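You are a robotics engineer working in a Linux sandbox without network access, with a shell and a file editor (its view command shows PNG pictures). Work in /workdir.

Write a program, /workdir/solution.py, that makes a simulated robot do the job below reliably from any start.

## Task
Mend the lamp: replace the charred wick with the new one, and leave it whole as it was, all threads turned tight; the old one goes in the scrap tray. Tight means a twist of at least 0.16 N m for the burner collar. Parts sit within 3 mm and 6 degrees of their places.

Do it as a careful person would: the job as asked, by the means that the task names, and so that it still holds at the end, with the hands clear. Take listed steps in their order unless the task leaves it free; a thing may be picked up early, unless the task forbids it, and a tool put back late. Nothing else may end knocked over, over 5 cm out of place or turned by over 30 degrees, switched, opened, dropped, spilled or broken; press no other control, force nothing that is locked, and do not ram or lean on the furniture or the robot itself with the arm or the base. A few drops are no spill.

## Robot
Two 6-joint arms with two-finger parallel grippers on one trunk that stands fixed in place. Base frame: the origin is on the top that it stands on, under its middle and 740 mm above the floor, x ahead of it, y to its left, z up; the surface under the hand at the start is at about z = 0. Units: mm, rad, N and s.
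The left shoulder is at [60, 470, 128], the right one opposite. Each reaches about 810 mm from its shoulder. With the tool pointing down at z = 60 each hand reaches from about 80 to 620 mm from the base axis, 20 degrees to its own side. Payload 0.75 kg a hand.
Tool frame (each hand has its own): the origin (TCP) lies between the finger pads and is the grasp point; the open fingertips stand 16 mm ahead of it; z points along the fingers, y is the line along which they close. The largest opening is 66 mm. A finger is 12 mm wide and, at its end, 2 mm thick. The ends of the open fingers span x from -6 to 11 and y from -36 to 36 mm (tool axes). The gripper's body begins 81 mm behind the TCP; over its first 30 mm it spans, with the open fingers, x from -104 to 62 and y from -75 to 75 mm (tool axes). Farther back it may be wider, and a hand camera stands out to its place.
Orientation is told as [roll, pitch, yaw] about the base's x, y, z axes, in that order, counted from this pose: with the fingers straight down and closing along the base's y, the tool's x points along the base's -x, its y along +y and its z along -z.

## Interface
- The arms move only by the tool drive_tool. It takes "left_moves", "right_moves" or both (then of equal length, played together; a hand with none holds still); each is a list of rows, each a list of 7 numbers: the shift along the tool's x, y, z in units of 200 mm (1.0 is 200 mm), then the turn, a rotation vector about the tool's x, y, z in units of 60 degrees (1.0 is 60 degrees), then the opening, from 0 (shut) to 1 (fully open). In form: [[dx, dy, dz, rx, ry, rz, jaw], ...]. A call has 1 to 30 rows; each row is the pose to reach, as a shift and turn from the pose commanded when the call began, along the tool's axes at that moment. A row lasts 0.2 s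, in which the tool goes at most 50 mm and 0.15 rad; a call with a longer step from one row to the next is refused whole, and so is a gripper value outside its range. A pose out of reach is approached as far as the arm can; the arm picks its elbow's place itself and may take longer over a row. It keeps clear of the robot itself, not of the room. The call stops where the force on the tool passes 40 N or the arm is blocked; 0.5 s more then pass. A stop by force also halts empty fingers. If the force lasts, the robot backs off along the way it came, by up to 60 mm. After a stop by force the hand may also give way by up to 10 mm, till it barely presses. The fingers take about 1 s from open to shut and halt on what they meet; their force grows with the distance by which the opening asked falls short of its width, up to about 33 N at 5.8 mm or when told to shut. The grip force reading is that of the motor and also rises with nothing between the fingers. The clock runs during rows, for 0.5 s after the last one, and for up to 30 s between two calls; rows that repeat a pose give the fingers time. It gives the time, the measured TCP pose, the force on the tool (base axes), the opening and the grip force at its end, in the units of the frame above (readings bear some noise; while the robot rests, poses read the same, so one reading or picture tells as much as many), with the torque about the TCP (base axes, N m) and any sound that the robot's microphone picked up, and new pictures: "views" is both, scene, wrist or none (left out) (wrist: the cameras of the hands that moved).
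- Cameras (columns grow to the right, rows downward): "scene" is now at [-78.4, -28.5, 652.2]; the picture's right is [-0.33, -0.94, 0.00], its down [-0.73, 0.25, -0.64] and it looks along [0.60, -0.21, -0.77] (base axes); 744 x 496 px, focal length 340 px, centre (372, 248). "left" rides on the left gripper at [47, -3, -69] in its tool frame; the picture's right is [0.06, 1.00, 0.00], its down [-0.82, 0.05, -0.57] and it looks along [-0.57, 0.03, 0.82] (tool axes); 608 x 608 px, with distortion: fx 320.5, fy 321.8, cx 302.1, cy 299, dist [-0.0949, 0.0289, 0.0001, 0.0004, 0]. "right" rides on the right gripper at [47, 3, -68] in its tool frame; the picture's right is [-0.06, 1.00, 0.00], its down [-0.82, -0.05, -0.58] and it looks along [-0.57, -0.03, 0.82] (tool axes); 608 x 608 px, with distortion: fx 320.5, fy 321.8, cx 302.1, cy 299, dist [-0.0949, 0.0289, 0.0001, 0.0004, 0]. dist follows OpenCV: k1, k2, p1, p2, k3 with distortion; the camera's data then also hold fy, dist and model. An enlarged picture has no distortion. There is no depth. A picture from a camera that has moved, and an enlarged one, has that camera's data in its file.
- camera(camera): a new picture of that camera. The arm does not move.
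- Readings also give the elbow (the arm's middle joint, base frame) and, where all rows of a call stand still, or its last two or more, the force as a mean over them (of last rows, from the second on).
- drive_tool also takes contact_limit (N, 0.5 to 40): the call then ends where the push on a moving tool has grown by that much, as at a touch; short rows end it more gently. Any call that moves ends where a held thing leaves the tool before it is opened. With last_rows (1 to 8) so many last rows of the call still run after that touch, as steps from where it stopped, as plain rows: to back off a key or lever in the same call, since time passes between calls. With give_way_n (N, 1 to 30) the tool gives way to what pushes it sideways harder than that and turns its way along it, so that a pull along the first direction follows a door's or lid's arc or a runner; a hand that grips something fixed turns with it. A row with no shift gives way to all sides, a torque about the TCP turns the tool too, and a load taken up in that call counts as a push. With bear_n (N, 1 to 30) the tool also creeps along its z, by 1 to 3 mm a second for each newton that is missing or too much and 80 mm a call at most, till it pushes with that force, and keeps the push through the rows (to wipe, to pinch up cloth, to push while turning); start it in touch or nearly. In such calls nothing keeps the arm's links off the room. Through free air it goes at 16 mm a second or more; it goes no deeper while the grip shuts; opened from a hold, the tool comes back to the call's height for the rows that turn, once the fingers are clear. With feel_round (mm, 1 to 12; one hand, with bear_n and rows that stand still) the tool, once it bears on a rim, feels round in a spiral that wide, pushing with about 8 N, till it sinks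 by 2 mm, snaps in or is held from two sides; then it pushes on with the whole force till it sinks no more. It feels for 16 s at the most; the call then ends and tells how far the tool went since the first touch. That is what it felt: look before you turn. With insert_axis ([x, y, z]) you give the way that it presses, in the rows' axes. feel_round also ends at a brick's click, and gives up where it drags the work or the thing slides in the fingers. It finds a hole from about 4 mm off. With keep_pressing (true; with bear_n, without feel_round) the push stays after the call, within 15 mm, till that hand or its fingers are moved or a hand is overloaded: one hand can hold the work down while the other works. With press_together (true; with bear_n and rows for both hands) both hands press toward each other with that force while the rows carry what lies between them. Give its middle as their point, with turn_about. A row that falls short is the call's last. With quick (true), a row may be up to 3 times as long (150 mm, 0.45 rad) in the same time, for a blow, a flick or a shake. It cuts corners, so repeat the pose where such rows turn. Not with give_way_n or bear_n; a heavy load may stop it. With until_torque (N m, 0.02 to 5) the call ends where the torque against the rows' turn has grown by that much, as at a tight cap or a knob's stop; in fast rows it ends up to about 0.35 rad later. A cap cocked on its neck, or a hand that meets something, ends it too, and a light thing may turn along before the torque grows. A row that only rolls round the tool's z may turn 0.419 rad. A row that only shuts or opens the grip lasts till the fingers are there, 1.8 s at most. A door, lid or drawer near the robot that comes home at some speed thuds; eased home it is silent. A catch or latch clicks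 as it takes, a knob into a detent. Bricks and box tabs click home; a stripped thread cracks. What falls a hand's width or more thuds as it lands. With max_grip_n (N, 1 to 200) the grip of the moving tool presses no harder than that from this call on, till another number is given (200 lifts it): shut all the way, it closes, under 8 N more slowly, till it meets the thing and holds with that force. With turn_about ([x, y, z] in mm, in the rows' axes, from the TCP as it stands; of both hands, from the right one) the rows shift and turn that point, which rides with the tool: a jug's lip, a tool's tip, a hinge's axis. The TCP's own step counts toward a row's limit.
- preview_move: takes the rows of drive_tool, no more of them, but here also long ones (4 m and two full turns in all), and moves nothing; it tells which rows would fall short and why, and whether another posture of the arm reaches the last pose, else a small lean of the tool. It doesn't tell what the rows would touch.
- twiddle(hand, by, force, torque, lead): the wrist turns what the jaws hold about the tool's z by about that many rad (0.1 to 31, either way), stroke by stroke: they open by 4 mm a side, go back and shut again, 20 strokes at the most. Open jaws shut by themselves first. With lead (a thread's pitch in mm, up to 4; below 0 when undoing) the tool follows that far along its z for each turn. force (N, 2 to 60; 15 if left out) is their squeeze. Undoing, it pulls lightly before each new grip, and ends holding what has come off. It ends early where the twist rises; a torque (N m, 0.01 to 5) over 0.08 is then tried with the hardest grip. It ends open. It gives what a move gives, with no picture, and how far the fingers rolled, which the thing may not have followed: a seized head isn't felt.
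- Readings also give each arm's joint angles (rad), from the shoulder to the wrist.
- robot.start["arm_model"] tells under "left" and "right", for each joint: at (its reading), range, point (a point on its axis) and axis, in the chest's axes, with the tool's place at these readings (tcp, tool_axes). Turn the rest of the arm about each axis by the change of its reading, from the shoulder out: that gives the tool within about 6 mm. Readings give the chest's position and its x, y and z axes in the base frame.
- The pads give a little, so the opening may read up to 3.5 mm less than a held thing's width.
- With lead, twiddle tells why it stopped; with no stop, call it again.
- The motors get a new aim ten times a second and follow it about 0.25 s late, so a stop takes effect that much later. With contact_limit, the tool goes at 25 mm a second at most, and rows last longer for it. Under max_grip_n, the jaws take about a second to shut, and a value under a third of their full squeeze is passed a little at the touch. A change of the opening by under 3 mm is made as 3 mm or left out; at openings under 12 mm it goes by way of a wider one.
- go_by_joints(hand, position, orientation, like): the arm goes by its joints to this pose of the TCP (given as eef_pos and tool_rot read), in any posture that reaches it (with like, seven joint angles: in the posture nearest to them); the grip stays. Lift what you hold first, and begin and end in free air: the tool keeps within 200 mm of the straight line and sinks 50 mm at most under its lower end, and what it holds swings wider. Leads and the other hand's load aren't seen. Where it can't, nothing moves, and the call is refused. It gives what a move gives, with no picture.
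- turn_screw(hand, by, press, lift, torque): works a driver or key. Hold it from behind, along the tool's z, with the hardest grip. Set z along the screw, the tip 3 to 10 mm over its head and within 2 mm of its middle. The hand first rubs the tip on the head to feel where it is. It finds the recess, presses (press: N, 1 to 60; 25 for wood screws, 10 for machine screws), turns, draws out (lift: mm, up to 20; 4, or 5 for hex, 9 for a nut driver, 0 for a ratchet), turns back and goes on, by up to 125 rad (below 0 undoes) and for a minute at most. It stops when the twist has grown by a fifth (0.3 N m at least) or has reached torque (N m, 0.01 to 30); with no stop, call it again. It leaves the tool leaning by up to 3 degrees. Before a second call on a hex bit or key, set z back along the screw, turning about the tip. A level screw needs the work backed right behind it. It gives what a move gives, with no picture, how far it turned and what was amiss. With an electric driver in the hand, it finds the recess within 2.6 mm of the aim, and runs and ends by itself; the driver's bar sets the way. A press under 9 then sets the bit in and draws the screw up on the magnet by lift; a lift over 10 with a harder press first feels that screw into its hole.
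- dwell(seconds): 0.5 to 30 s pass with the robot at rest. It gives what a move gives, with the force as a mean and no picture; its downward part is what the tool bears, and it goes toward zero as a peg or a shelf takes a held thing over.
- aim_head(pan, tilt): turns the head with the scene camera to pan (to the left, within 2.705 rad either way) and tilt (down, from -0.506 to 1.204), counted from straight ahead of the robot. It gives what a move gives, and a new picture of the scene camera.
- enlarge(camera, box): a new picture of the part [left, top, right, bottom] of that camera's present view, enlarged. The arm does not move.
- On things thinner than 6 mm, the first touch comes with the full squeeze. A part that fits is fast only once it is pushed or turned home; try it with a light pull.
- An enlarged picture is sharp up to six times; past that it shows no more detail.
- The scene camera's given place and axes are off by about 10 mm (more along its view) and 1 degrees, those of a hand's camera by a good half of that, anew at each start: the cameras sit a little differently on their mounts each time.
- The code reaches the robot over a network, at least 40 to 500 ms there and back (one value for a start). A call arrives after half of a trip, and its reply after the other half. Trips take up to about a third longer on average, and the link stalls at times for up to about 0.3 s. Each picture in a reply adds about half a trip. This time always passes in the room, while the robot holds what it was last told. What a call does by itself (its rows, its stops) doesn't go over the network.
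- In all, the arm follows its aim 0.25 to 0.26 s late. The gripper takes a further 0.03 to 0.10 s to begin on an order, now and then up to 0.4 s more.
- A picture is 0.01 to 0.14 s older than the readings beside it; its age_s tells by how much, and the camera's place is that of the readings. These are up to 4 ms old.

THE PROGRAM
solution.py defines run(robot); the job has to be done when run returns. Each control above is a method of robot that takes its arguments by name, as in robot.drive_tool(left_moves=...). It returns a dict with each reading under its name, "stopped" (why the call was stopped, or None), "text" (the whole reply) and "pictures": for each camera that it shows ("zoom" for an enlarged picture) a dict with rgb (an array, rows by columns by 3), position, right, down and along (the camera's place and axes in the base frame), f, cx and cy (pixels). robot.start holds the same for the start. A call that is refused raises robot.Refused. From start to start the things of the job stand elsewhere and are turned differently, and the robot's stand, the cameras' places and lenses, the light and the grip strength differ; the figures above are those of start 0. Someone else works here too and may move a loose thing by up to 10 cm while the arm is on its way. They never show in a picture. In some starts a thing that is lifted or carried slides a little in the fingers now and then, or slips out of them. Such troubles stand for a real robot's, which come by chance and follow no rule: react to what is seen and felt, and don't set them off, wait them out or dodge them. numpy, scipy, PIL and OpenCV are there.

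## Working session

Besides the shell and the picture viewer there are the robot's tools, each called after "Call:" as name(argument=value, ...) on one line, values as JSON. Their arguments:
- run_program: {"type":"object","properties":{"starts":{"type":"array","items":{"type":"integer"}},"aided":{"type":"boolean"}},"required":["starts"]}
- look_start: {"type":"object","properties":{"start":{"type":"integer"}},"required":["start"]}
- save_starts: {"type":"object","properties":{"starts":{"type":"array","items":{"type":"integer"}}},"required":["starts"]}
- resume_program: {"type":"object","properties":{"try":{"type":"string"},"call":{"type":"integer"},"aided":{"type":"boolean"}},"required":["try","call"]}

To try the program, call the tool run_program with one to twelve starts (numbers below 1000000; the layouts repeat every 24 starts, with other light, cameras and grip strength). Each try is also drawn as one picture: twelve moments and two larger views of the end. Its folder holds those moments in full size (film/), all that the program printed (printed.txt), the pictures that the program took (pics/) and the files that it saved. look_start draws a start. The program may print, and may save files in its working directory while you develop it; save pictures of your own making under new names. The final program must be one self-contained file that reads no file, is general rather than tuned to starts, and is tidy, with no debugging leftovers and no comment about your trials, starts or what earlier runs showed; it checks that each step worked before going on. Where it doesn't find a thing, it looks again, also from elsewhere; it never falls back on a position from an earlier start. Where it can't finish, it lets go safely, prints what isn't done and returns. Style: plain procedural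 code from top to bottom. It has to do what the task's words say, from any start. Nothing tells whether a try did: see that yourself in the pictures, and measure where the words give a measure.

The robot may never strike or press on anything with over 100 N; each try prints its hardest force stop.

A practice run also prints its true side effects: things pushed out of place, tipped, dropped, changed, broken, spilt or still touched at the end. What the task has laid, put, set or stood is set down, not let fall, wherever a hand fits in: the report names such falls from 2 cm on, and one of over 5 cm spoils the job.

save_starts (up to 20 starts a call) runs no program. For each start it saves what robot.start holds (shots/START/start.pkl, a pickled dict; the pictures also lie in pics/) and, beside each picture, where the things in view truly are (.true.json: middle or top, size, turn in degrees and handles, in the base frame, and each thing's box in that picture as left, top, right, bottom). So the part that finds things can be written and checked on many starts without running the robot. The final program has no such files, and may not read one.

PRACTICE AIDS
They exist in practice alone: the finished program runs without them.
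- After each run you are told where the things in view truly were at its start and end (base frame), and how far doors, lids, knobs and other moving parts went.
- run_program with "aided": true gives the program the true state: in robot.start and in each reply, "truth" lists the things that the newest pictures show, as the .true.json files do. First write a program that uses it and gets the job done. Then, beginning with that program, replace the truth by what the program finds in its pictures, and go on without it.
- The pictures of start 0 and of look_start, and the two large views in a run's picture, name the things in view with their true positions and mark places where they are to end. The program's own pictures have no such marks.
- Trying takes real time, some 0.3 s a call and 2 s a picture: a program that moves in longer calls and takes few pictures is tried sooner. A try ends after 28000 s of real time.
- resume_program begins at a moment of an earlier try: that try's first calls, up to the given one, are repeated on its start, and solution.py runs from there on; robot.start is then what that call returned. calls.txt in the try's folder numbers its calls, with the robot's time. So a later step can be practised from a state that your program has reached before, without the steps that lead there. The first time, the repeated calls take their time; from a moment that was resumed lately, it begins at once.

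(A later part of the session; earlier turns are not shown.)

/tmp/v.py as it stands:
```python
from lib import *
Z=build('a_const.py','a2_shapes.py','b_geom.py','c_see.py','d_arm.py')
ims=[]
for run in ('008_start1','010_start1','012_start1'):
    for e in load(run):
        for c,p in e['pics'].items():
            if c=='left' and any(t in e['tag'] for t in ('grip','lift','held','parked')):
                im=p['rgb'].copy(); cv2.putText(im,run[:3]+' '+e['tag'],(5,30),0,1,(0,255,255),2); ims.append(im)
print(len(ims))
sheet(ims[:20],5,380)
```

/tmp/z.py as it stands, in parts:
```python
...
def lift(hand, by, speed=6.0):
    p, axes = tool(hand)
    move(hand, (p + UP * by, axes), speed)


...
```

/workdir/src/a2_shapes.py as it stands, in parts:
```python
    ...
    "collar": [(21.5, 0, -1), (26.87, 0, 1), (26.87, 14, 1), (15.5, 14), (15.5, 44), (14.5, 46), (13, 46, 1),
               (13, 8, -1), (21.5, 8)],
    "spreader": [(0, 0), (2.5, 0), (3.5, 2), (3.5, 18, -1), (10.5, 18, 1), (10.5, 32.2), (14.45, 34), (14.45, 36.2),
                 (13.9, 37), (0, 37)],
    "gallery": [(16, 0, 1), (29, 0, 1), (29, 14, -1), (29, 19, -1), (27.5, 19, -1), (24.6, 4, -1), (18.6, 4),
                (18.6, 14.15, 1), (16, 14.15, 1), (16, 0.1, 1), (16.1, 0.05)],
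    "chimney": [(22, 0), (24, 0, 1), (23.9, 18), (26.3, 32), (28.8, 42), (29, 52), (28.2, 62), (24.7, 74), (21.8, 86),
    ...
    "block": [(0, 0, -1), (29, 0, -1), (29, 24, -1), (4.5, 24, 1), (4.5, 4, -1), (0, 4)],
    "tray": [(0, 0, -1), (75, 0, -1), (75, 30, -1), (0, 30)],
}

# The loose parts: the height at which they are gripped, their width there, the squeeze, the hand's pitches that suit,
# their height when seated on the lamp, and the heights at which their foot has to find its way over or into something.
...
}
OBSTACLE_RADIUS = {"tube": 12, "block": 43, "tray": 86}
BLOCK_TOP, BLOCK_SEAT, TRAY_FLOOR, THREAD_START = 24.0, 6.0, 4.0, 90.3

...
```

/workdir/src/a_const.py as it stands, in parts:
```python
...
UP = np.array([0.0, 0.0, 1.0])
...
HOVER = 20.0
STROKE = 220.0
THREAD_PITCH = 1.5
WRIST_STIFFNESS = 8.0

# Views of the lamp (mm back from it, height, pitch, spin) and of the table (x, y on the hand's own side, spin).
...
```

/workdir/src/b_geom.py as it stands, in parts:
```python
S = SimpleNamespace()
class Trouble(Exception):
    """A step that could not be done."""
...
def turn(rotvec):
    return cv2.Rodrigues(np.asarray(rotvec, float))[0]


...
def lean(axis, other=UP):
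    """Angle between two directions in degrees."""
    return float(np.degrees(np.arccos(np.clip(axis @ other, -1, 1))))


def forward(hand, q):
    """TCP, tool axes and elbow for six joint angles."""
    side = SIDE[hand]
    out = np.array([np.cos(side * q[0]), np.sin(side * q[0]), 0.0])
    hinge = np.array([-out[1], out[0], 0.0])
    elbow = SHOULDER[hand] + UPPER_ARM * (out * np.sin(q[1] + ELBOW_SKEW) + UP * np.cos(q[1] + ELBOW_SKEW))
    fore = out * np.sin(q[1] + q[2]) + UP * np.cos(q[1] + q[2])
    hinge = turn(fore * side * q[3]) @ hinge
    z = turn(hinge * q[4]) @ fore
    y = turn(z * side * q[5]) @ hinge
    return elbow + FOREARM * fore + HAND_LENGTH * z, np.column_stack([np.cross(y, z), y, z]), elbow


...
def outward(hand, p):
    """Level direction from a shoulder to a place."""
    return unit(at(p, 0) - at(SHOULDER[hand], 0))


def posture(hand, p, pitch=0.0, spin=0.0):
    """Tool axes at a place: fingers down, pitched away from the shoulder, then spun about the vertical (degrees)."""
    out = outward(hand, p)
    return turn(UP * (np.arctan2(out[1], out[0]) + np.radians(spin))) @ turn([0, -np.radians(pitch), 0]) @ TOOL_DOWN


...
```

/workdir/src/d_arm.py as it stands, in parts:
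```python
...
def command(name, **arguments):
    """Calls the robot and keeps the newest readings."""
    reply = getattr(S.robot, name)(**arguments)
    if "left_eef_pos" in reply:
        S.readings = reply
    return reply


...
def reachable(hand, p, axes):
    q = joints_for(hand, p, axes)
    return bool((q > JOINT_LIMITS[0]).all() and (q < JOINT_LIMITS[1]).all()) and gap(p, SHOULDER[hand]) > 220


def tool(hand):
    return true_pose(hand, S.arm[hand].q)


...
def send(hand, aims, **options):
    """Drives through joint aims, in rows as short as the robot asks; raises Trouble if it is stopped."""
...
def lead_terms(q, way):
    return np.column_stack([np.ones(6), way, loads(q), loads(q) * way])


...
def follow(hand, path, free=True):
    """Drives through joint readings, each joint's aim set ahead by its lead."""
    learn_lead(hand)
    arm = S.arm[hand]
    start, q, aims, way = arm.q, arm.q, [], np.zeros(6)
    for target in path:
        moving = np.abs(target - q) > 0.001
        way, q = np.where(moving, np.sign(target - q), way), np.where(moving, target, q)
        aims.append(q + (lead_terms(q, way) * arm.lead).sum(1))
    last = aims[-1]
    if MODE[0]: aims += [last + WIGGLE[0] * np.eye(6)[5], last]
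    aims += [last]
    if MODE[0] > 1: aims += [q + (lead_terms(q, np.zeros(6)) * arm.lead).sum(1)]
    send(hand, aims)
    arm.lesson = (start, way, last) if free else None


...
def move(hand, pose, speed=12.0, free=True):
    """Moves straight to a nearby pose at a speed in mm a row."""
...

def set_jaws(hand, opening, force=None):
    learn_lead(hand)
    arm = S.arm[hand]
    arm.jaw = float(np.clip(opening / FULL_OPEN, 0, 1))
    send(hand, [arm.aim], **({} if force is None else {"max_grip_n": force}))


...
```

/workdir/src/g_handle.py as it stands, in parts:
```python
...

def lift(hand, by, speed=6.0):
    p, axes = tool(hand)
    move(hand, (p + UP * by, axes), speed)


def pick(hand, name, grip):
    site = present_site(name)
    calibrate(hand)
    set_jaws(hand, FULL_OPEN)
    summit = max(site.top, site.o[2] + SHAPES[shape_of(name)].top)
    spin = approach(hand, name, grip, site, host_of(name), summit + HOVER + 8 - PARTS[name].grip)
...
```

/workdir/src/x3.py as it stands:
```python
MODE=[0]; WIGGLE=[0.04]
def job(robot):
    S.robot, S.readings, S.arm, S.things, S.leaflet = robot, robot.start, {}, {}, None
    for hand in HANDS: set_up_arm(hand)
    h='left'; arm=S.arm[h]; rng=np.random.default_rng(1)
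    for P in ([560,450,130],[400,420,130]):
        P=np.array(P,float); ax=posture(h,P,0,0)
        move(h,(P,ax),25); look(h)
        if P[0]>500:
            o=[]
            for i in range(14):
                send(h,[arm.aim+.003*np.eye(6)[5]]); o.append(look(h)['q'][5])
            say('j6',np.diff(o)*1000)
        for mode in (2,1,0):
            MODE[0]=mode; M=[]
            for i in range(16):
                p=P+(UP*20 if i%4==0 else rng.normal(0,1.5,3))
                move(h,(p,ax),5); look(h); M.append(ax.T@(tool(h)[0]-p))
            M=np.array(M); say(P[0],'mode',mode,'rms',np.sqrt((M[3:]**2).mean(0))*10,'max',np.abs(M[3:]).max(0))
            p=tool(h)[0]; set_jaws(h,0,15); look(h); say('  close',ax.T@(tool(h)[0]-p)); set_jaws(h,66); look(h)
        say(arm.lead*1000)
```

```bash
cd /workdir; ls tools runs; cat tools/lib.py tools/v.py tools/state.py tools/s1.py tools/lay.py; df -h /workdir | tail -1
```

```text
runs:
003_start3
004_start3
005_start0
006_start0
006_start13
006_start8
007_start1
008_start1
009_start1
010_start1
011_start1
012_start1
013_start24
013_start25
013_start26
013_start27
013_start28
013_start29
013_start30
013_start31
013_start32
013_start33
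013_start34
013_start35
014_start24
014_start25
015_start24
016_start24
016_start25
017_start25
018_start25
018_start26
018_start27
018_start28
019_start26
020_start26

tools:
b1.py
b2.py
ba.py
ba2.py
fr.py
fr2.py
fr3.py
fr4.py
fr5.py
lay.py
lib.py
mk.sh
mont.py
rect.py
s1.py
servo.py
state.py
stops.py
t1.py
t10.py
t11.py
t12.py
t2.py
t3.py
t4.py
t5.py
t6.py
t7.py
t8.py
t9.py
v.py
import sys,pickle,numpy as np,cv2,types,glob,copy
sys.path.insert(0,'/workdir/tools')
np.set_printoptions(suppress=True,precision=2,linewidth=200)
CORE=['a_const.py','a2_shapes.py','b_geom.py','c_see.py','d_arm.py','e_world.py','f_find.py']
def build(*files):
    import os
    files=files or [f for f in CORE+['g_handle.py','h_job.py'] if os.path.exists('/workdir/src/'+f)]
    Z=types.ModuleType('Z')
    src=''.join(open('/workdir/src/'+f).read() for f in files)
    src=''.join(l for l in src.splitlines(True) if not l.rstrip().endswith('#D'))
    open('/tmp/z.py','w').write(src)
    exec(compile(src,'/tmp/z.py','exec'),Z.__dict__); return Z
NAMES={'lamp':'oil lamp base','tray':'scrap tray','block':'spreader block','new wick':'new wick','old wick':'charred wick','chimney':'glass chimney','gallery':'chimney gallery','collar':'burner collar','spreader':'flame spreader'}
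def T(e,n):
    t=e['truth'].get(NAMES[n])
    return np.full(3,np.nan) if t is None else np.array([*t['centre'][:2],t['foot_top_z'][0]],float)
def rdir(run): return sorted(glob.glob(f'/workdir/runs/{run}*'))[-1]
def load(run): return pickle.load(open(rdir(run)+'/log.pkl','rb'))
def raw(e):
    c,p=next(iter(e['pics'].items())); return dict(p,rgb=cv2.imdecode(p['rgb'],1)) if p['rgb'].ndim<3 else p
def enter(Z,e):
    """state as it was at this call; returns its picture"""
    vars(Z.S).update(copy.deepcopy(e['S'])); Z.S.readings=e['state']; Z.S.scene=None
    if not e['pics']: return None
    h=e['kw'].get('camera','scene')
    if h=='scene': return Z.prepared(raw(e))
    pic=Z.in_world(h,raw(e)); Z.S.arm[h].q=pic['q']; return pic
def overlay(pic,e,w=None,scale=1,box=None,text=''):
    im=cv2.resize(pic['rgb'],None,fx=scale,fy=scale,interpolation=cv2.INTER_CUBIC).copy()
    for i,(x,y) in enumerate(e['uv'] if e else []):
        c=(255,0,255) if w is None else ((0,255,0) if w[i]>.3 else (255,0,0))
        cv2.circle(im,(int(((x+.5)*scale-.5)*16),int(((y+.5)*scale-.5)*16)),14,c,-1,cv2.LINE_AA,4)
    if box is not None: im=im[int(box[1]*scale):int(box[3]*scale),int(box[0]*scale):int(box[2]*scale)].copy()
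    cv2.putText(im,text,(3,20),0,.7,(0,255,255),2,cv2.LINE_AA)
    return im
def sheet(ims,cols,w,out='/workdir/view/a.png'):
    ims=[cv2.resize(i,(w,int(i.shape[0]*w/i.shape[1])),interpolation=cv2.INTER_AREA) for i in ims]
    H=max(i.shape[0] for i in ims); rows=(len(ims)+cols-1)//cols
    M=np.zeros((H*rows,w*cols,3),np.uint8)
    for k,i in enumerate(ims): M[(k//cols)*H:(k//cols)*H+i.shape[0],(k%cols)*w:(k%cols+1)*w]=i
    cv2.imwrite(out,M[...,::-1])
def shot(s):
    import json
    th={}
    for c in ('scene','left','right'):
        for t in json.load(open(f'/workdir/shots/{s}/pics/000_{c}.true.json'))['things']:
            if 'centre' in t: th[t['name']]=t
    return pickle.load(open(f'/workdir/shots/{s}/start.pkl','rb')),th
"""v.py run:k[:name] ... -> pictures at calls with the fit of a thing"""
from lib import *
Z=build(); ims=[]; cache={}
for a in sys.argv[1:]:
    run,k,*n=a.split(':'); L=cache.setdefault(run,None) or load(run); cache[run]=L
    k=int(k)-1
    while not L[k]['pics']: k-=1
    pic=enter(Z,L[k]); f=None
    if n:
        n=n[0].replace('_',' '); t=Z.S.things[n]
        if t.on in Z.HANDS:
            f=Z.fit_held(t.on,pic,t.o,t.a,(5,.5,5),(.7,5))
        else: f=Z.fit_thing(pic,n,t.o)
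        print(a,k+1,'q %.2f'%f.quality,f.o-t.o,len(f.weights))
    ims.append(overlay(pic,f and f.edges,f and f.weights,text='%s %d'%(run[-2:],k+1)))
sheet(ims,min(4,len(ims)),480 if len(ims)>2 else 608)
import sys,pickle,numpy as np
run=sys.argv[1]; k=int(sys.argv[2]) if len(sys.argv)>2 else -1
e=pickle.load(open(f'/workdir/runs/{run}/log.pkl','rb'))[k]
sys.path.insert(0,'/workdir'); import solution as Z
if e['name']=='drive_tool':
    for h in Z.HANDS:
        if h+'_moves' in e['kw']:
            r=np.array(e['kw'][h+'_moves'][-1]); p,R,_=Z.forward(h,e['arm'][h]['aim']); e['arm'][h]['aim']=Z.inverse(h,p+R@r[:3]*200,R@Z.turn(r[3:6]*np.radians(60)))
st={h:dict(errors=a['errors'].tolist(),mount=[a['mount'][0].tolist(),a['mount'][1].tolist()],aim=a['aim'].tolist(),jaw=a.get('jaw',1.0)) for h,a in e['arm'].items()}
rd={k:(v.tolist() if hasattr(v,'tolist') else v) for k,v in e['state'].items() if k!='truth'}
open('/workdir/src/resume.py','w').write(f'''
def restore(robot):
    S.robot=robot; S.readings={rd!r}; S.arm={{}}; TRUTH.update({e['truth']!r})
    for h,a in {st!r}.items():
        set_up_arm(h); S.arm[h].errors=np.array(a['errors']); S.arm[h].mount=tuple(np.array(x) for x in a['mount']); S.arm[h].aim=np.array(a['aim']); S.arm[h].jaw=a['jaw']
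''')
from lib import *
import time
Z=build(); S=Z.S; ims=[]
for s in range(24,36):
    L=load(f'013_start{s}'); e=[e for e in L if e['name']=='aim_head'][0]
    sc=enter(Z,e); S.scene=sc; e['truth']=L[-1]['truth']
    zs={x['tag']:Z.prepared(raw(x)) for x in L if x['name']=='enlarge'}
    out=[]; t=time.time()
    for n in ('lamp','tray','block','new wick'):
        c=Z.likely_places(sc,n,np.array([300,50,0.]),400)
        o=c[0][1] if c else None; q=0
        if c and n in zs:
            Z.add_thing(n,o)
            if n=='lamp':
                for p in ('old wick','collar','spreader','gallery','chimney'): Z.add_thing(p,[0,0,Z.PARTS[p].seat],'lamp')
            f=Z.fit_thing(zs[n],n,o,12+Z.SHAPES[Z.shape_of(n)].top/6,n!='lamp'); q=f.quality; o=f.o
            if s<28: ims.append(overlay(zs[n],f.edges,f.weights))
        if c: Z.add_thing(n,o)
        out.append('%s %s %s q%.2f %s'%(n[:3],np.round([x[0] for x in c],1),c and (c[0][1]-T(e,n))[:2].round(),q,c and (o-T(e,n)).round()))
    Z.find_leaflet(); lf=e['truth'].get('lamp leaflet')
    print(s,' | '.join(out),'| leaf',S.leaflet and (S.leaflet[0][:2].round(),round(np.degrees(np.arctan2(-S.leaflet[1][1],-S.leaflet[1][0]))-90),round(S.leaflet[2])),lf and (lf['centre'][:2],lf['yaw']),'%.1fs'%(time.time()-t))
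sheet(ims,6,320)
import json, pickle, numpy as np
for s in range(24):
    th={}
    for c in ('scene','left','right'):
        for t in json.load(open(f'shots/{s}/pics/000_{c}.true.json'))['things']:
            if 'centre' in t: th[t['name']]=t
    d=pickle.load(open(f'shots/{s}/start.pkl','rb'))
    f=lambda n:('%4d %4d %4d'%(th[n]['centre'][0],th[n]['centre'][1],th[n]['yaw']) if n in th else ' '*14)
    print('%2d'%s,'lamp',f('oil lamp base'),'| wick',f('new wick'),'| blk',f('spreader block'),'| tray',f('scrap tray'),'| leaf',f('lamp leaflet'),'|', np.round(d['left_eef_pos']).astype(int), np.round(d['right_eef_pos']).astype(int), [n for n in th if n not in ('oil lamp base','new wick','spreader block','scrap tray','lamp leaflet','flame spreader','chimney gallery','glass chimney','burner collar','charred wick')])
/dev/vda        252G  3.2G   78G   4% /
```

View /workdir/start0/pics/000_scene.png

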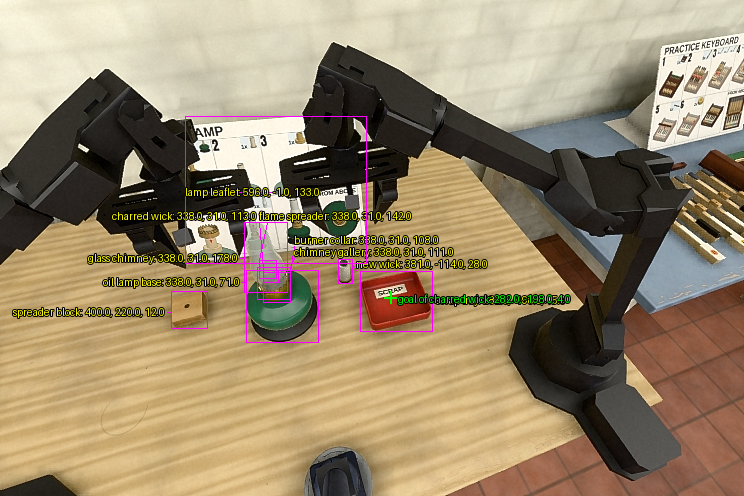

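```bash
cd /workdir; grep -v -E "host |load |miss|steer|view" runs/018_start25/say.txt | cut -c1-170 | awk 'NR<=400' | grep -v -E " do [0-9]|break|tight [0-9-]" | head -120; tail -3 runs/018_start25/say.txt | cut -c1-200
```

```text
[7 7s] survey lamp 0.67 [232.1 120.5  0.1] true [238  98   0] y-91 t0
[7 7s] survey tray 1.52 [ 355. -210.  0.] true [ 349 -234    0] y-94 t0
[8 7s] survey block 0.71 [341.8 245.6  0. ] true [350 220   0] y-90 t0
[9 7s] survey new wick 0.67 [164.6 -45.9 -0.1] true [168 -67   0] y-29 t0
[17 26s] PLAN chimney None left 20 None [360. 460.  0.]
[20 32s] find left lamp 0.52 [-0.4 0.7 0.9] [231.7 121.2  0.9] true [238  98   0] y-91 t0
[22 35s] find left lamp 0.52 [ 0.4 -0.4 0.4] [232. 120.8  1.3] true [238  98   0] y-91 t0
[24 37s] find left lamp 0.50 [-0.2 -0.4 0.2] [231.8 120.5  1.5] true [238  98   0] y-91 t0
[26 40s] took chimney w 41.20 [ 38.  -0.1 109.1] tight [ 0.3 0. -0. ] 0.1 q 0.38 loose [ 0.4 -0. -0.1] 0.2 true [238  98 103] y-91 t0
[42 66s] find left chimney 0.30 [ 1.1 0.1 -0.2] [360.2 460.  -0.1] true [370 437   0] y-29 t0
[42 66s] PUT chimney None true [370 437   0] y-29 t0 true [238  98   0] y-91 t0
[42 66s] PLAN gallery None left 12 None [100. 160.  0.]
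[51 88s] find left lamp 0.67 [ 0.1 -0.2 -1. ] [232. 120.3  0.5] true [238  98   0] y-91 t0
[53 91s] find left lamp 0.65 [ 0.3 -0.4 0.6] [232.2 119.9  1.1] true [238  98   0] y-91 t0
[55 93s] find left lamp 0.64 [-0.4 -0.  0.1] [231.8 119.9  1.2] true [238  98   0] y-91 t0
[57 94s] took gallery w 57.30 [ 3.8 -0.8 18.3] tight [0. 0.8 0.2] 0.3 q 0.66 loose [0.1 0.9 0.6] 0.9 true [239  98  99] y-91 t0
[71 116s] find left gallery 0.62 [ 0.5 1.1 -1.1] [100. 160.  0.8] true [106 140   0] y-50 t0
[71 116s] PUT gallery None true [106 140   0] y-50 t0 true [238  98   0] y-91 t0
[71 116s] PLAN spreader block left 15 block [341.8 245.6  6. ]
[74 122s] find left lamp 0.69 [ 0.2 0.6 -0.7] [232. 120.5  0.5] true [238  98   0] y-91 t0
[76 124s] find left lamp 0.70 [-0.2 -0. -0.1] [231.9 120.5  0.4] true [238  98   0] y-91 t0
[78 126s] find left lamp 0.71 [ 0.2 -0.3 0.5] [232. 120.2  0.9] true [238  98   0] y-91 t0
[80 129s] took spreader w 27.40 [ 9.5 -0.6 40.2] tight [ 0.5 0.5 -0.2] 0.2 q 0.70 loose [ 1.  0.5 -0.7] 1.1 true [239  98 123] y-91 t0
[84 137s] find left block 0.77 [ 1.1 -2.9 0.3] [342.9 242.7  0.3] true [350 220   0] y-90 t0
[109 160s] find left block 0.62 [ 1.4 -1.1 -1.2] [344.1 241.7 -0.1] true [349 220   0] y-90 t0
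[109 160s] PUT spreader block true [351 220   6] y-96 t0 true [238  98   0] y-91 t0
[109 160s] PLAN collar None left 0 None [380. 80.  0.]
[112 166s] find left lamp 0.66 [-0.2 0.1 -0.4] [231.8 120.2  0.5] true [238  98   0] y-91 t0
[114 169s] find left lamp 0.66 [-0. -0.  0.5] [231.8 120.2  1. ] true [238  98   0] y-91 t0
[116 171s] find left lamp 0.66 [ 0.2 -0.3 0.3] [232. 119.9  1.3] true [238  98   0] y-91 t0
[120 176s] find left lamp 0.66 [-0.2 -0.2 0.3] [231.8 119.7  1.6] true [238  98   0] y-91 t0
[122 178s] find left lamp 0.66 [-0. -0.1 -0.3] [231.8 119.6  1.4] true [238  98   0] y-91 t0
[124 179s] find left lamp 0.65 [-0.2 0.  0.1] [231.6 119.6  1.4] true [238  98   0] y-91 t0
[136 194s] undo 0 0.19 true [238  98  85] y-69 t0 true [238  98   0] y-91 t0 [231.8 120.1 105.3] F [0.7 1.2 0.4] Tz -0.19 spin 81.8 lag -18 w 51.80 29.60
[141 204s] find left lamp 0.62 [ 0. -0.  0.1] [231.6 119.6  1.5] true [238  98   0] y-91 t0
[143 207s] undo 1 0.04 true [238  98  86] y141 t0 true [238  98   0] y-91 t0 [231.5 120. 105. ] F [-1.4 1.8 2.9] Tz -0.04 spin 90.9 lag -3 w 53.50 15.20
[148 217s] find left lamp 0.62 [-0.2 -0. -0.1] [231.4 119.6  1.5] true [238  98   0] y-91 t0
[150 221s] undo 2 0.10 true [238  98  87] y0 t0 true [238  98   0] y-91 t0 [231.8 120.2 107.1] F [ 2. -2.6 -4. ] Tz -0.10 spin 91.3 lag -8 w 53.30 16.20
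[155 230s] find left lamp 0.62 [ 0.1 0.1 -0.1] [231.5 119.7  1.4] true [238  98   0] y-91 t0
[157 233s] undo 3 0.05 true [238  98  88] y-140 t0 true [238  98   0] y-91 t0 [230.4 119.5 107.1] F [-0.1 0.3 1.8] Tz -0.05 spin 91.1 lag -9 w 51.90 15.90
[162 243s] find left lamp 0.63 [ 0.2 -0.2 0. ] [231.7 119.5  1.4] true [238  98   0] y-91 t0
[164 247s] undo 4 0.04 true [238  98  89] y79 t0 true [238  98   0] y-91 t0 [231.7 120.4 108.3] F [-0.2 1.6 -2.4] Tz -0.04 spin 91.2 lag -6 w 53.30 15.60
[169 256s] find left lamp 0.62 [-0.  0.2 -0. ] [231.7 119.7  1.3] true [238  98   0] y-91 t0
[171 259s] undo 5 0.07 true [238  97  90] y-61 t0 true [238  98   0] y-91 t0 [231. 119.2 109.8] F [-1.4 2.5 3.7] Tz -0.07 spin 90.9 lag -6 w 53.50 16.00
[176 268s] find left lamp 0.64 [ 0.  0. -0.1] [231.7 119.7  1.2] true [238  98   0] y-91 t0
[178 272s] undo 6 -0.00 true [238  98  89] y159 t1 true [238  98   0] y-91 t0 [231.6 119.8 111.9] F [ 2.1 -4.2 -0.1] Tz 0.00 spin 90.9 lag -8 w 51.90 15.60
[180 274s] find left lamp 0.62 [ 0.1 0.2 -0.1] [231.8 120.  1.1] true [238  98   0] y-91 t0
[181 274s] took collar w 51.90 [-0.6 -0.3 21.1] tight [ 0.2 0.3 -0.1] 0.7 q 0.72 loose [ 0.3 0.4 -0.2] 0.8 true [238  98  90] y-111 t1
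[197 296s] find left collar 0.61 [ 0.4 1.2 -0.4] [380.5 79.6  0.8] true [386  56   0] y-97 t0
[197 296s] PUT collar None true [386  56   0] y-97 t0 true [238  98   0] y-91 t0
[197 296s] PLAN old wick tray right 30 tray [ 355. -210.  4.]
[211 321s] find right lamp 0.54 [-1.2 -2.8 -0.5] [230.6 117.2  0.7] true [238  98   0] y-91 t0
[213 324s] find right lamp 0.73 [ 0.5 0.9 -0.5] [231.1 118.1  0.2] true [238  98   0] y-91 t0
[215 326s] find right lamp 0.74 [0.1 0. 0.1] [231.2 118.1  0.3] true [238  98   0] y-91 t0
[217 330s] took old wick w 24.40 [19.2 0. 42.9] tight [-0.3 -0.1 0.3] 0.3 q 0.74 loose [-0.2 -0.1 0.4] 0.4 true [238  98  85] y-91 t0
[221 339s] tray 0 40 0 40
[221 339s] find right tray 1.00 [0. 0. 0.] [ 355. -210.  0.] true [ 349 -234    0] y-94 t0
[234 354s] find right old wick 0.72 [-0.7 0.1 -0.3] [ 356.5 -209.5  6. ] true [ 355 -233    4] y-94 t0
[234 354s] PUT old wick tray true [ 355 -233    4] y-94 t0 true [238  98   0] y-91 t0
[234 354s] PLAN new wick lamp left 0 lamp [231.2 118.1 85.3]
[238 365s] find left new wick 0.63 [-1.5 0.6 0.9] [163.1 -45.3  0.9] true [168 -67   0] y-29 t0
[240 367s] find left new wick 0.63 [-0.3 -0.1 0.3] [162.9 -45.4  1.2] true [168 -67   0] y-29 t0
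[242 369s] find left new wick 0.63 [ 0. -0.  0.3] [162.9 -45.5  1.5] true [168 -67   0] y-29 t0
[244 371s] find left new wick 0.64 [0.2 0.2 0.1] [163. -45.3  1.6] true [168 -67   0] y-29 t0
[246 373s] find left new wick 0.64 [ 0. -0.1 -0. ] [163.1 -45.4  1.6] true [168 -67   0] y-29 t0
[248 374s] find left new wick 0.64 [-0.1 0. -0.1] [162.9 -45.4  1.5] true [168 -67   0] y-29 t0
[250 379s] took new wick w 24.40 [-2.1 0.6 46.3] tight [ 0. -0.4 0.1] 0.4 q 0.68 loose [ 0. -0.4 0.2] 0.5 true [168 -67   0] y-29 t0
[254 386s] find left lamp 0.76 [ 0.7 2.5 -0.4] [231.9 120.6 -0.1] true [238  98   0] y-91 t0
[287 421s] find left lamp 0.70 [ 0.1 0.7 -0.4] [231.8 120.4  0.6] true [238  98   0] y-91 t0
[287 421s] PUT new wick lamp true [238  98  85] y-14 t0 true [238  98   0] y-91 t0
[287 421s] PLAN collar lamp left 0 lamp [231.8 120.4 90.9]
[290 426s] find left collar 0.62 [-0.1 -0.2 -0.1] [380.4 79.4  0.6] true [386  56   0] y-97 t0
[292 428s] find left collar 0.63 [ 0.1 -0.2 0.1] [380.5 79.2  0.8] true [386  56   0] y-97 t0
[294 431s] find left collar 0.65 [-0.1 -0.3 0.3] [380.4 78.9  1.1] true [386  56   0] y-97 t0
[296 433s] took collar w 51.90 [-0.7 0.1 18.3] tight [ 0.1 -0.1 0.1] 0.1 q 0.68 loose [ 0.1 -0.1 0.1] 0.1 true [386  56   0] y-97 t0
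[300 440s] find left lamp 0.70 [-0. -0.3 -0.4] [231.8 120.1  0.2] true [238  98   0] y-91 t0
[333 474s] find left lamp 0.70 [ 0.1 0.6 -0.3] [231.9 120.5  0.6] true [238  98   0] y-91 t0
[333 474s] PUT collar lamp true [238  98  90] y-110 t0 true [238  98   0] y-91 t0
[335 476s] find left lamp 0.70 [-0.  0. -0.3] [231.8 120.5  0.3] true [238  98   0] y-91 t0
[337 479s] find left lamp 0.64 [-0.3 -0.4 0.7] [231.5 120.1  1. ] true [238  98   0] y-91 t0
[339 481s] find left lamp 0.62 [ 0.1 -0.2 -0. ] [231.7 119.8  1. ] true [238  98   0] y-91 t0
[343 486s] find left lamp 0.65 [-0.2 -0.1 0.3] [231.5 119.8  1.3] true [238  98   0] y-91 t0
[359 508s] find left lamp 0.63 [-0.1 0.1 -0. ] [231.4 119.9  1.3] true [238  98   0] y-91 t0
[375 531s] find left lamp 0.63 [0.1 0.2 0.2] [231.4 120.  1.5] true [238  98   0] y-91 t0
[391 553s] find left lamp 0.64 [-0.1 -0.2 -0. ] [231.3 119.9  1.4] true [238  98   0] y-91 t0
[407 576s] find left lamp 0.63 [ 0.1 0. -0.1] [231.4 119.9  1.4] true [238  98   0] y-91 t0
[422 596s] find left lamp 0.63 [ 0.5 0.1 -0. ] [231.8 120.  1.3] true [238  98   0] y-91 t0
[454 621s] PLAN spreader lamp left 15 lamp [231.8 120. 124.3]
[457 626s] find left block 0.61 [-0. -0. -0.1] [344.1 241.7 -0.2] true [349 220   0] y-90 t0
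[459 628s] find left block 0.64 [ 0.1 -0.2 0. ] [344.2 241.5 -0.2] true [349 220   0] y-90 t0
[461 631s] find left block 0.62 [-0. -0.3 0.2] [344.2 241.2  0. ] true [349 220   0] y-90 t0
[463 634s] took spreader w 26.50 [ 8.3 1. 39.4] tight [-0. -0.6 -0.6] 0.2 q 0.62 loose [ 0.4 -0.5 -1.1] 0.3 true [350 220   7] y-97 t1
[467 641s] find left lamp 0.68 [-0.3 1.1 -0.9] [231.5 121.  0.5] true [238  98   0] y-92 t0
[490 664s] find left lamp 0.69 [ 0.2 0.3 -0.5] [231.9 121.1  0.4] true [238  98   0] y-92 t0
[490 664s] PUT spreader lamp true [237  99 123] y-92 t0 true [238  98   0] y-92 t0
[490 664s] PLAN gallery lamp left 12 lamp [231.9 121.1 99.4]
[493 670s] find left gallery 0.61 [0. 0. 0.] [100. 160.  0.9] true [106 140   0] y-50 t0
[495 672s] find left gallery 0.67 [-0.1 -0.1 0.3] [ 99.8 159.8  1.1] true [106 140   0] y-50 t0
[497 674s] find left gallery 0.71 [ 0.1 -0.5 0.5] [100. 159.3  1.6] true [106 140   0] y-50 t0
[499 676s] took gallery w 57.10 [ 2.5 -0.1 17.9] tight [ 0.1 0.1 -0.1] 0.1 q 0.72 loose [ 0.1 0.1 -0.2] 0.2 true [106 140   0] y-50 t0
[503 685s] find left lamp 0.71 [-0.3 -0.3 -0.2] [231.6 120.8  0.2] true [238  98   0] y-92 t0
[540 725s] find left lamp 0.65 [-0.2 0.3 -0.9] [231.7 120.8  0.4] true [238  98   0] y-92 t0
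[540 725s] PUT gallery lamp true [238  98  99] y-91 t0 true [238  98   0] y-92 t0
[540 725s] PLAN chimney lamp left 20 lamp [231.7 120.8 103.4]
[543 732s] find left chimney 0.31 [ 0.  0.3 -0.3] [360.2 460.3 -0.4] true [370 437   0] y-29 t0
[545 735s] find left chimney 0.30 [0.4 0.4 0.5] [360.7 460.7  0.1] true [370 437   0] y-29 t0
[547 737s] find left chimney 0.21 [-0.7 -0.2 0.1] [360. 460.6  0.3] true [370 437   0] y-29 t0
[549 739s] took chimney w 41.20 [ 38.3 -0.3 108.9] tight [ 0.4 -0. -0.3] 0.6 q 0.24 loose [ 0.5 -0.1 -0.3] 0.6 true [370 437   0] y-29 t1
[553 748s] find left lamp 0.62 [ 0.1 0.4 -0.9] [231.8 121.2 -0.5] true [238  98   0] y-92 t0
[584 780s] find left lamp 0.49 [-0.3 1.2 0.7] [231.3 122.2  0.8] true [238  98   0] y-92 t0
[584 780s] PUT chimney lamp true [239  97 103] y-91 t0 true [238  98   0] y-92 t0
[584 780s] find left lamp 0.49 [-0.3 1.2 0.7] [231.3 122.2  0.8] true [238  98   0] y-92 t0
[584 780s] on host chimney 0.42 h 103.21 aside 0.73 lean 0.33 true [239  97 103] y-91 t0
[584 780s] PUT chimney lamp true [239  97 103] y-91 t0 true [238  98   0] y-92 t0
```

```bash
cd /workdir; grep -n -B3 -A6 "STOPPED" runs/01[4-8]*/say.txt | cut -c1-260 | sed 's/runs\///' | head -70; ls runs/018_start28; cat runs/018_start28/*.txt | grep -v "^\[" | grep -v "^[0-9]" | head -20 | cut -c1-400
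```

```text
014_start24/say.txt-27-[55 102s] find left lamp 0.69 [-0.35 -0.17  0.01] 0.28 [342.45  37.01  -0.12] true [338  31   0] y-83 t0
014_start24/say.txt-28-[59 106s] find left lamp 0.67 [-0.25  0.49  0.24] 0.29 [342.2   37.5    0.12] true [338  31   0] y-83 t0
014_start24/say.txt-29-[65 113s] took gallery w 56.90 [-1.98  0.88 17.22] tight [-0.51 -0.97  0.19] 0.1 q 0.64 loose [-0.5  -0.99  0.38] 0.4 true [337  31  99] y-84 t0
014_start24/say.txt:30:[66 116s] STOPPED drive_tool stopped in row 8 (left hand): the held thing left the tool; the commanded pose is now the measured one
014_start24/say.txt-31-[66 116s] Traceback (most recent call last):
014_start24/say.txt-32-  File "solution.py", line 1336, in run
014_start24/say.txt-33-    try: note_truth(robot.start); job(robot)
014_start24/say.txt-34-                                  ~~~^^^^^^^
014_start24/say.txt-35-  File "solution.py", line 1349, in job
014_start24/say.txt-36-    bring(name,goal)
--
016_start24/say.txt-133-[204 306s] find left lamp 0.64 [-0.1 0.6 0. ] 0.29 [341.8 37.7  0.1] true [338  32   0] y-83 t0
016_start24/say.txt-134-[205 306s] took collar w 53.50 [ 0.2 0.2 20. ] tight [-0.3 -0.1 0.4] 0.8 q 0.75 loose [-0.3 -0.1 0.4] 0.8 true [338  32  90] y-113 t1
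016_start24/say.txt-135-[207 311s] load collar q 0.69/0.75 [-0.  0. -0.1] 0.1 w 53.50 [343.5 37.8 159.8] true [338  32 159] y-112 t1
016_start24/say.txt:136:[208 313s] STOPPED drive_tool stopped in row 4 (left hand): the held thing left the tool; the commanded pose is now the measured one
016_start24/say.txt-137-[208 313s] Traceback (most recent call last):
016_start24/say.txt-138-  File "solution.py", line 1339, in run
016_start24/say.txt-139-    try: note_truth(robot.start); job(robot)
016_start24/say.txt-140-                                  ~~~^^^^^^^
016_start24/say.txt-141-  File "solution.py", line 1352, in job
016_start24/say.txt-142-    bring(name,goal)
--
018_start28/say.txt-151-[194 334s] undo 6 0.05 true [319 123  90] y163 t0 true [319 123   0] y-92 t0 [325. 130.8 108.9] F [ 6.4 -8.6 0.1] Tz -0.05 spin 87.5 lag -1 w 53.30 17.70
018_start28/say.txt-152-[196 336s] find left lamp 0.61 [-0.2 0.6 0.3] [325.3 130.9  0.6] true [319 123   0] y-92 t0
018_start28/say.txt-153-[197 336s] took collar w 53.20 [-0.4 -0.2 19. ] tight [0.1 0.1 0.1] 0.5 q 0.72 loose [0.1 0.2 0.1] 0.5 true [319 123  89] y-107 t1
018_start28/say.txt:154:[198 341s] STOPPED drive_tool stopped in row 13 (left hand): the held thing left the tool; the commanded pose is now the measured one
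018_start28/say.txt-155-[198 341s] TROUBLE the left arm was stopped: stopped in row 13 (left hand): the held thing left the tool; the commanded pose is now the measured one
018_start28/say.txt-156-[200 345s] true [319 123  90] y-104 t0
018_start28/say.txt-157-[200 345s] PLAN collar None left 0 None [360. 400.  0.]
018_start28/say.txt-158-[203 347s] find left lamp 0.66 [ 0.6 0.1 -0.5] [325.9 131.  0.1] true [319 123   0] y-92 t0
018_start28/say.txt-159-[205 351s] find left lamp 0.53 [-0.4 0.2 0.2] [325.6 131.2  0.4] true [319 123   0] y-92 t0
018_start28/say.txt-160-[205 351s]   miss [ -3.1  1.1 -24.2]
--
018_start28/say.txt-178-[225 378s] break 0.33 true [319 123  90] y-103 t0 true [319 123   0] y-92 t0 [323.7 130.4 104.5] F [0.6 0. 0. ] Tz -0.33 spin 100.8 lag -41 w 52.80 28.50
018_start28/say.txt-179-[226 380s] break 0.26 true [319 123  90] y-103 t0 true [319 123   0] y-92 t0 [323.5 130.3 104.5] F [ 0.4 -0.6 -0.1] Tz -0.26 spin 99.5 lag -36 w 52.70 28.20
018_start28/say.txt-180-[227 382s] undo 0 0.68 true [319 123  90] y-102 t0 true [319 123   0] y-91 t0 [325.7 131.4 105.4] F [ 2.  1.8 -0.1] Tz -0.68 spin 81.6 lag -73 w 52.90 30.00
018_start28/say.txt:181:[228 385s] STOPPED drive_tool stopped in row 9 (left hand): the held thing left the tool; the commanded pose is now the measured one
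018_start28/say.txt-182-[228 385s] TROUBLE the left arm was stopped: stopped in row 9 (left hand): the held thing left the tool; the commanded pose is now the measured one
018_start28/say.txt-183-[230 390s] true [326  99  90] y-92 t0
018_start28/say.txt-184-[230 390s] PLAN collar None left 0 None [360. 400.  0.]
018_start28/say.txt-185-[233 394s] find left lamp 0.62 [ 7.8 -23.3 -0.8] [333.1 107.3 -0.3] true [326  99   0] y-72 t0
018_start28/say.txt-186-[235 398s] find left lamp 0.66 [0. 0.1 0.5] [333.1 107.4  0.2] true [326  99   0] y-72 t0
018_start28/say.txt-187-[237 401s] find left lamp 0.51 [-0.3 0.2 0.1] [332.9 107.6  0.3] true [326  99   0] y-72 t0
calls.txt
end.pkl
film
film.png
log.pkl
pics
printed.txt
say.txt
solution.py
  File "solution.py", line 1430, in run
    try: note_truth(robot.start); job(robot)
                                  ~~~^^^^^^^
  File "solution.py", line 1443, in job
    bring(name,goal)
    ~~~~~^^^^^^^^^^^
  File "solution.py", line 1317, in bring
    put(hand, name, site)
    ~~~^^^^^^^^^^^^^^^^^^
  File "solution.py", line 1294, in put
    thread(hand, site, entry, spin)
    ~~~~~~^^^^^^^^^^^^^^^^^^^^^^^^^
  File "solution.py", line 1257, in thread
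    raise Trouble(f"the {name} doesn't go onto the {site.host}")
<run_path>.Trouble: the new wick doesn't go onto the lamp
```

```bash
cd /workdir; mkdir -p old/src4; cp src/*.py old/src4/
python3 - <<'EOF'
import re
def sub(f,a,b,n=1):
    s=open('src/'+f).read(); assert s.count(a)>=1,(f,a); open('src/'+f,'w').write(s.replace(a,b) if n==0 else s.replace(a,b,n))
sub('a_const.py','''STROKE = 220.0
THREAD_PITCH = 1.5
WRIST_STIFFNESS = 8.0
''','''HOSTS = ("lamp", "block")
TABLE_MIDDLE = np.array([340.0, 0.0, 0.0])
GRIP_DEPTH = 8.0
SPINS = (0, 30, -30, 60, -60, 85, -85, 110, -110, 135, -135)
DIPS = (40, 33, 25, 15, 0)

# The collar: the wrist's stroke (degrees) and the twists (N m) at which it is snug, tight and stuck.
STROKE, SNUG, TIGHT, STUCK = 220.0, 0.17, 0.5, 0.6
''')
sub('a2_shapes.py','(13, 8, -1), (21.5, 8)]','(13, 12, -1), (21.5, 12)]')
sub('a2_shapes.py','''(29, 14, -1), (29, 19, -1), (27.5, 19, -1), (24.6, 4, -1), (18.6, 4),
                (18.6, 14.15, 1), (16, 14.15, 1), (16, 0.1, 1), (16.1, 0.05)],''','''(29, 14, -1), (29, 24, -1), (28.9, 19, -1), (27.5, 19, -1), (24.6, 4, -1),
                (18.6, 4), (18.6, 14.15, 1), (16, 14.15, 1), (16, 0.1, 1), (16.1, 0.05)],''')
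sub('a2_shapes.py','"tray": [(0, 0, -1), (75, 0, -1), (75, 30, -1), (0, 30)],','"tray": [(0, 0, -1), (0, 30)],')
s=open('src/a2_shapes.py').read()
i=s.index('# The loose parts'); j=s.index('OBSTACLE_RADIUS')
s=s[:i]+'''# The loose parts: where they are held (height, width) when upright, on their side and upside down; the squeeze; the
# hand's pitches that suit; their height when seated on the lamp; the heights at which their foot has to find its way
# over or into something; and the leans at which they may be let go on the table, the last one being on their side.
WICK = SimpleNamespace(holds=((43, 24), (43, 24), (30, 24)), force=12, pitches=(0, 15, 30),
                       seat=85, entries=(141,), leans=(0, 7, 14, 94))
PARTS = {
    "old wick": WICK,
    "new wick": WICK,
    "collar": SimpleNamespace(holds=((11, 53), (36, 30), (7, 53)), force=18, pitches=(0,),
                              seat=85, entries=(127,), leans=(0, 12, 24, 36, 111)),
    "spreader": SimpleNamespace(holds=((35, 27.5), (35, 27.5), (7, 6.5)), force=16, pitches=(15, 30, 0),
                                seat=123, entries=(141,), leans=(76,)),
    "gallery": SimpleNamespace(holds=((11, 57.5),) * 3, force=16, pitches=(0, 12),
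                               seat=99, entries=(160, 131), leans=(0, 15, 30, 45, 90)),
    "chimney": SimpleNamespace(holds=((108, 41), (108, 41), (10, 48)), force=16, pitches=(20, 30),
                               seat=103, entries=(160, 123), leans=(0, 6, 95)),
}
'''+s[j:]
s=s.replace('24.0, 6.0, 4.0, 90.3','24.0, 6.0, 4.0, 90.0')
open('src/a2_shapes.py','w').write(s)
sub('b_geom.py','''def forward(hand, q):''','''def upright(axis):
    return lean(axis) < 6


def leaning(degrees, heading):
    """The direction that leans from the vertical toward a heading, both in degrees."""
    return turn(UP * np.radians(heading)) @ turn([0, np.radians(degrees), 0]) @ UP


def heading_of(v):
    return float(np.degrees(np.arctan2(v[1], v[0])))


def forward(hand, q):''')
sub('b_geom.py','''    out = outward(hand, p)
    return turn(UP * (np.arctan2(out[1], out[0]) + np.radians(spin))) @''','''    return turn(UP * np.radians(heading_of(outward(hand, p)) + spin)) @''')
sub('d_arm.py','''    reply = getattr(S.robot, name)(**arguments)
''','''    try:
        reply = getattr(S.robot, name)(**arguments)
    except S.robot.Refused as refusal:
        raise Trouble(f"the robot refused {name}: {refusal}") from refusal
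''')
sub('d_arm.py','''    """Drives through joint readings, each joint's aim set ahead by its lead."""''','''    """Drives through joint readings, each joint's aim set ahead by its lead.

    At the end a small roll makes the robot take up the last aim exactly, and the leads are eased so that nothing creeps.
    """''')
sub('d_arm.py','''    last = aims[-1]
    if MODE[0]: aims += [last + WIGGLE[0] * np.eye(6)[5], last]
    aims += [last]
    if MODE[0] > 1: aims += [q + (lead_terms(q, np.zeros(6)) * arm.lead).sum(1)]
    send(hand, aims)
''','''    last, eased = aims[-1], q + (lead_terms(q, np.zeros(6)) * arm.lead).sum(1)
    send(hand, aims + [last + 0.015 * np.eye(6)[5], last, last, eased])
''')
sub('d_arm.py','''def set_jaws(hand''','''def lift(hand, by, speed=6.0):
    """Moves straight up by a height, or as far as the arm reaches."""
    p, axes = tool(hand)
    while by > 20 and not reachable(hand, p + UP * by, axes):
        by -= 5
    if by > 0:
        move(hand, (p + UP * by, axes), speed)


def set_jaws(hand''')
EOF
grep -n "WIGGLE\|MODE" src/x3.py | head; grep -n "took new wick" -B8 -A6 runs/018_start28/say.txt | cut -c1-200 | tail -16
```

```text
1:MODE=[0]; WIGGLE=[0.04]
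15:            MODE[0]=mode; M=[]
294-[381 645s] find left new wick 0.75 [ 0. -0.1 0. ] [463.8 -21.2 -0.1] true [457 -30   0] y14 t0
295-[381 645s]   miss [ 1.5 -0.5 1.9]
296-[383 647s] find left new wick 0.75 [ 0.  0. -0.1] [463.9 -21.1 -0.2] true [457 -30   0] y14 t0
297-[383 647s]   miss [ 1.6 -0.9 0.2]
298-[385 649s] find left new wick 0.74 [-0.1 0.1 0.1] [463.8 -21.  -0.1] true [457 -30   0] y14 t0
299-[385 649s]   miss [-3.1 0.4 -3.2]
300-[387 651s] find left new wick 0.74 [ 0.1 -0.  0.1] [463.9 -21.1 -0.1] true [457 -30   0] y14 t0
301-[387 651s]   miss [ 0.5 0.1 -0.5]
302:[389 655s] took new wick w 24.10 [22.1 3.3 45.1] tight [-0.1 0.3 0. ] 0.3 q 0.20 loose [-0.2 0.5 0.4] 1.3 true [454 -31   0] y16 t0
303-[391 659s] load new wick q 0.24/0.22 [-0.5 0.1 0.6] 0.2  w 24.10 [466.3 -22.4 54. ] true [455 -32  54] y16 t1
304-[393 663s] find left lamp 0.80 [0.4 1.7 0.8] [332.2 108.1  0.9] true [326 100   0] y-72 t0
305-[394 663s] load new wick q 0.23/0.22 [-0.4 0.  0.3] 0.0  w 24.10 [330.5 108.2 157.3] true [321  98 157] y44 t0
306-[396 666s] host 0.82 [-0.1 0.3 0.1] 0.42
307-[396 666s] load new wick q 0.23/0.22 [-0.7 -0.1 0.6] 0.3  w 24.10 [332.4 108.2 150. ] true [323  98 150] y44 t0
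308-[396 666s] steer new wick 151.00 miss [-0.7 0.1 -1.9] [327.9 109.4 200.1] F [-2.5 1.  0.2] Tz -0.03 spin -2.4 lag 0 w 24.10 11.10
```

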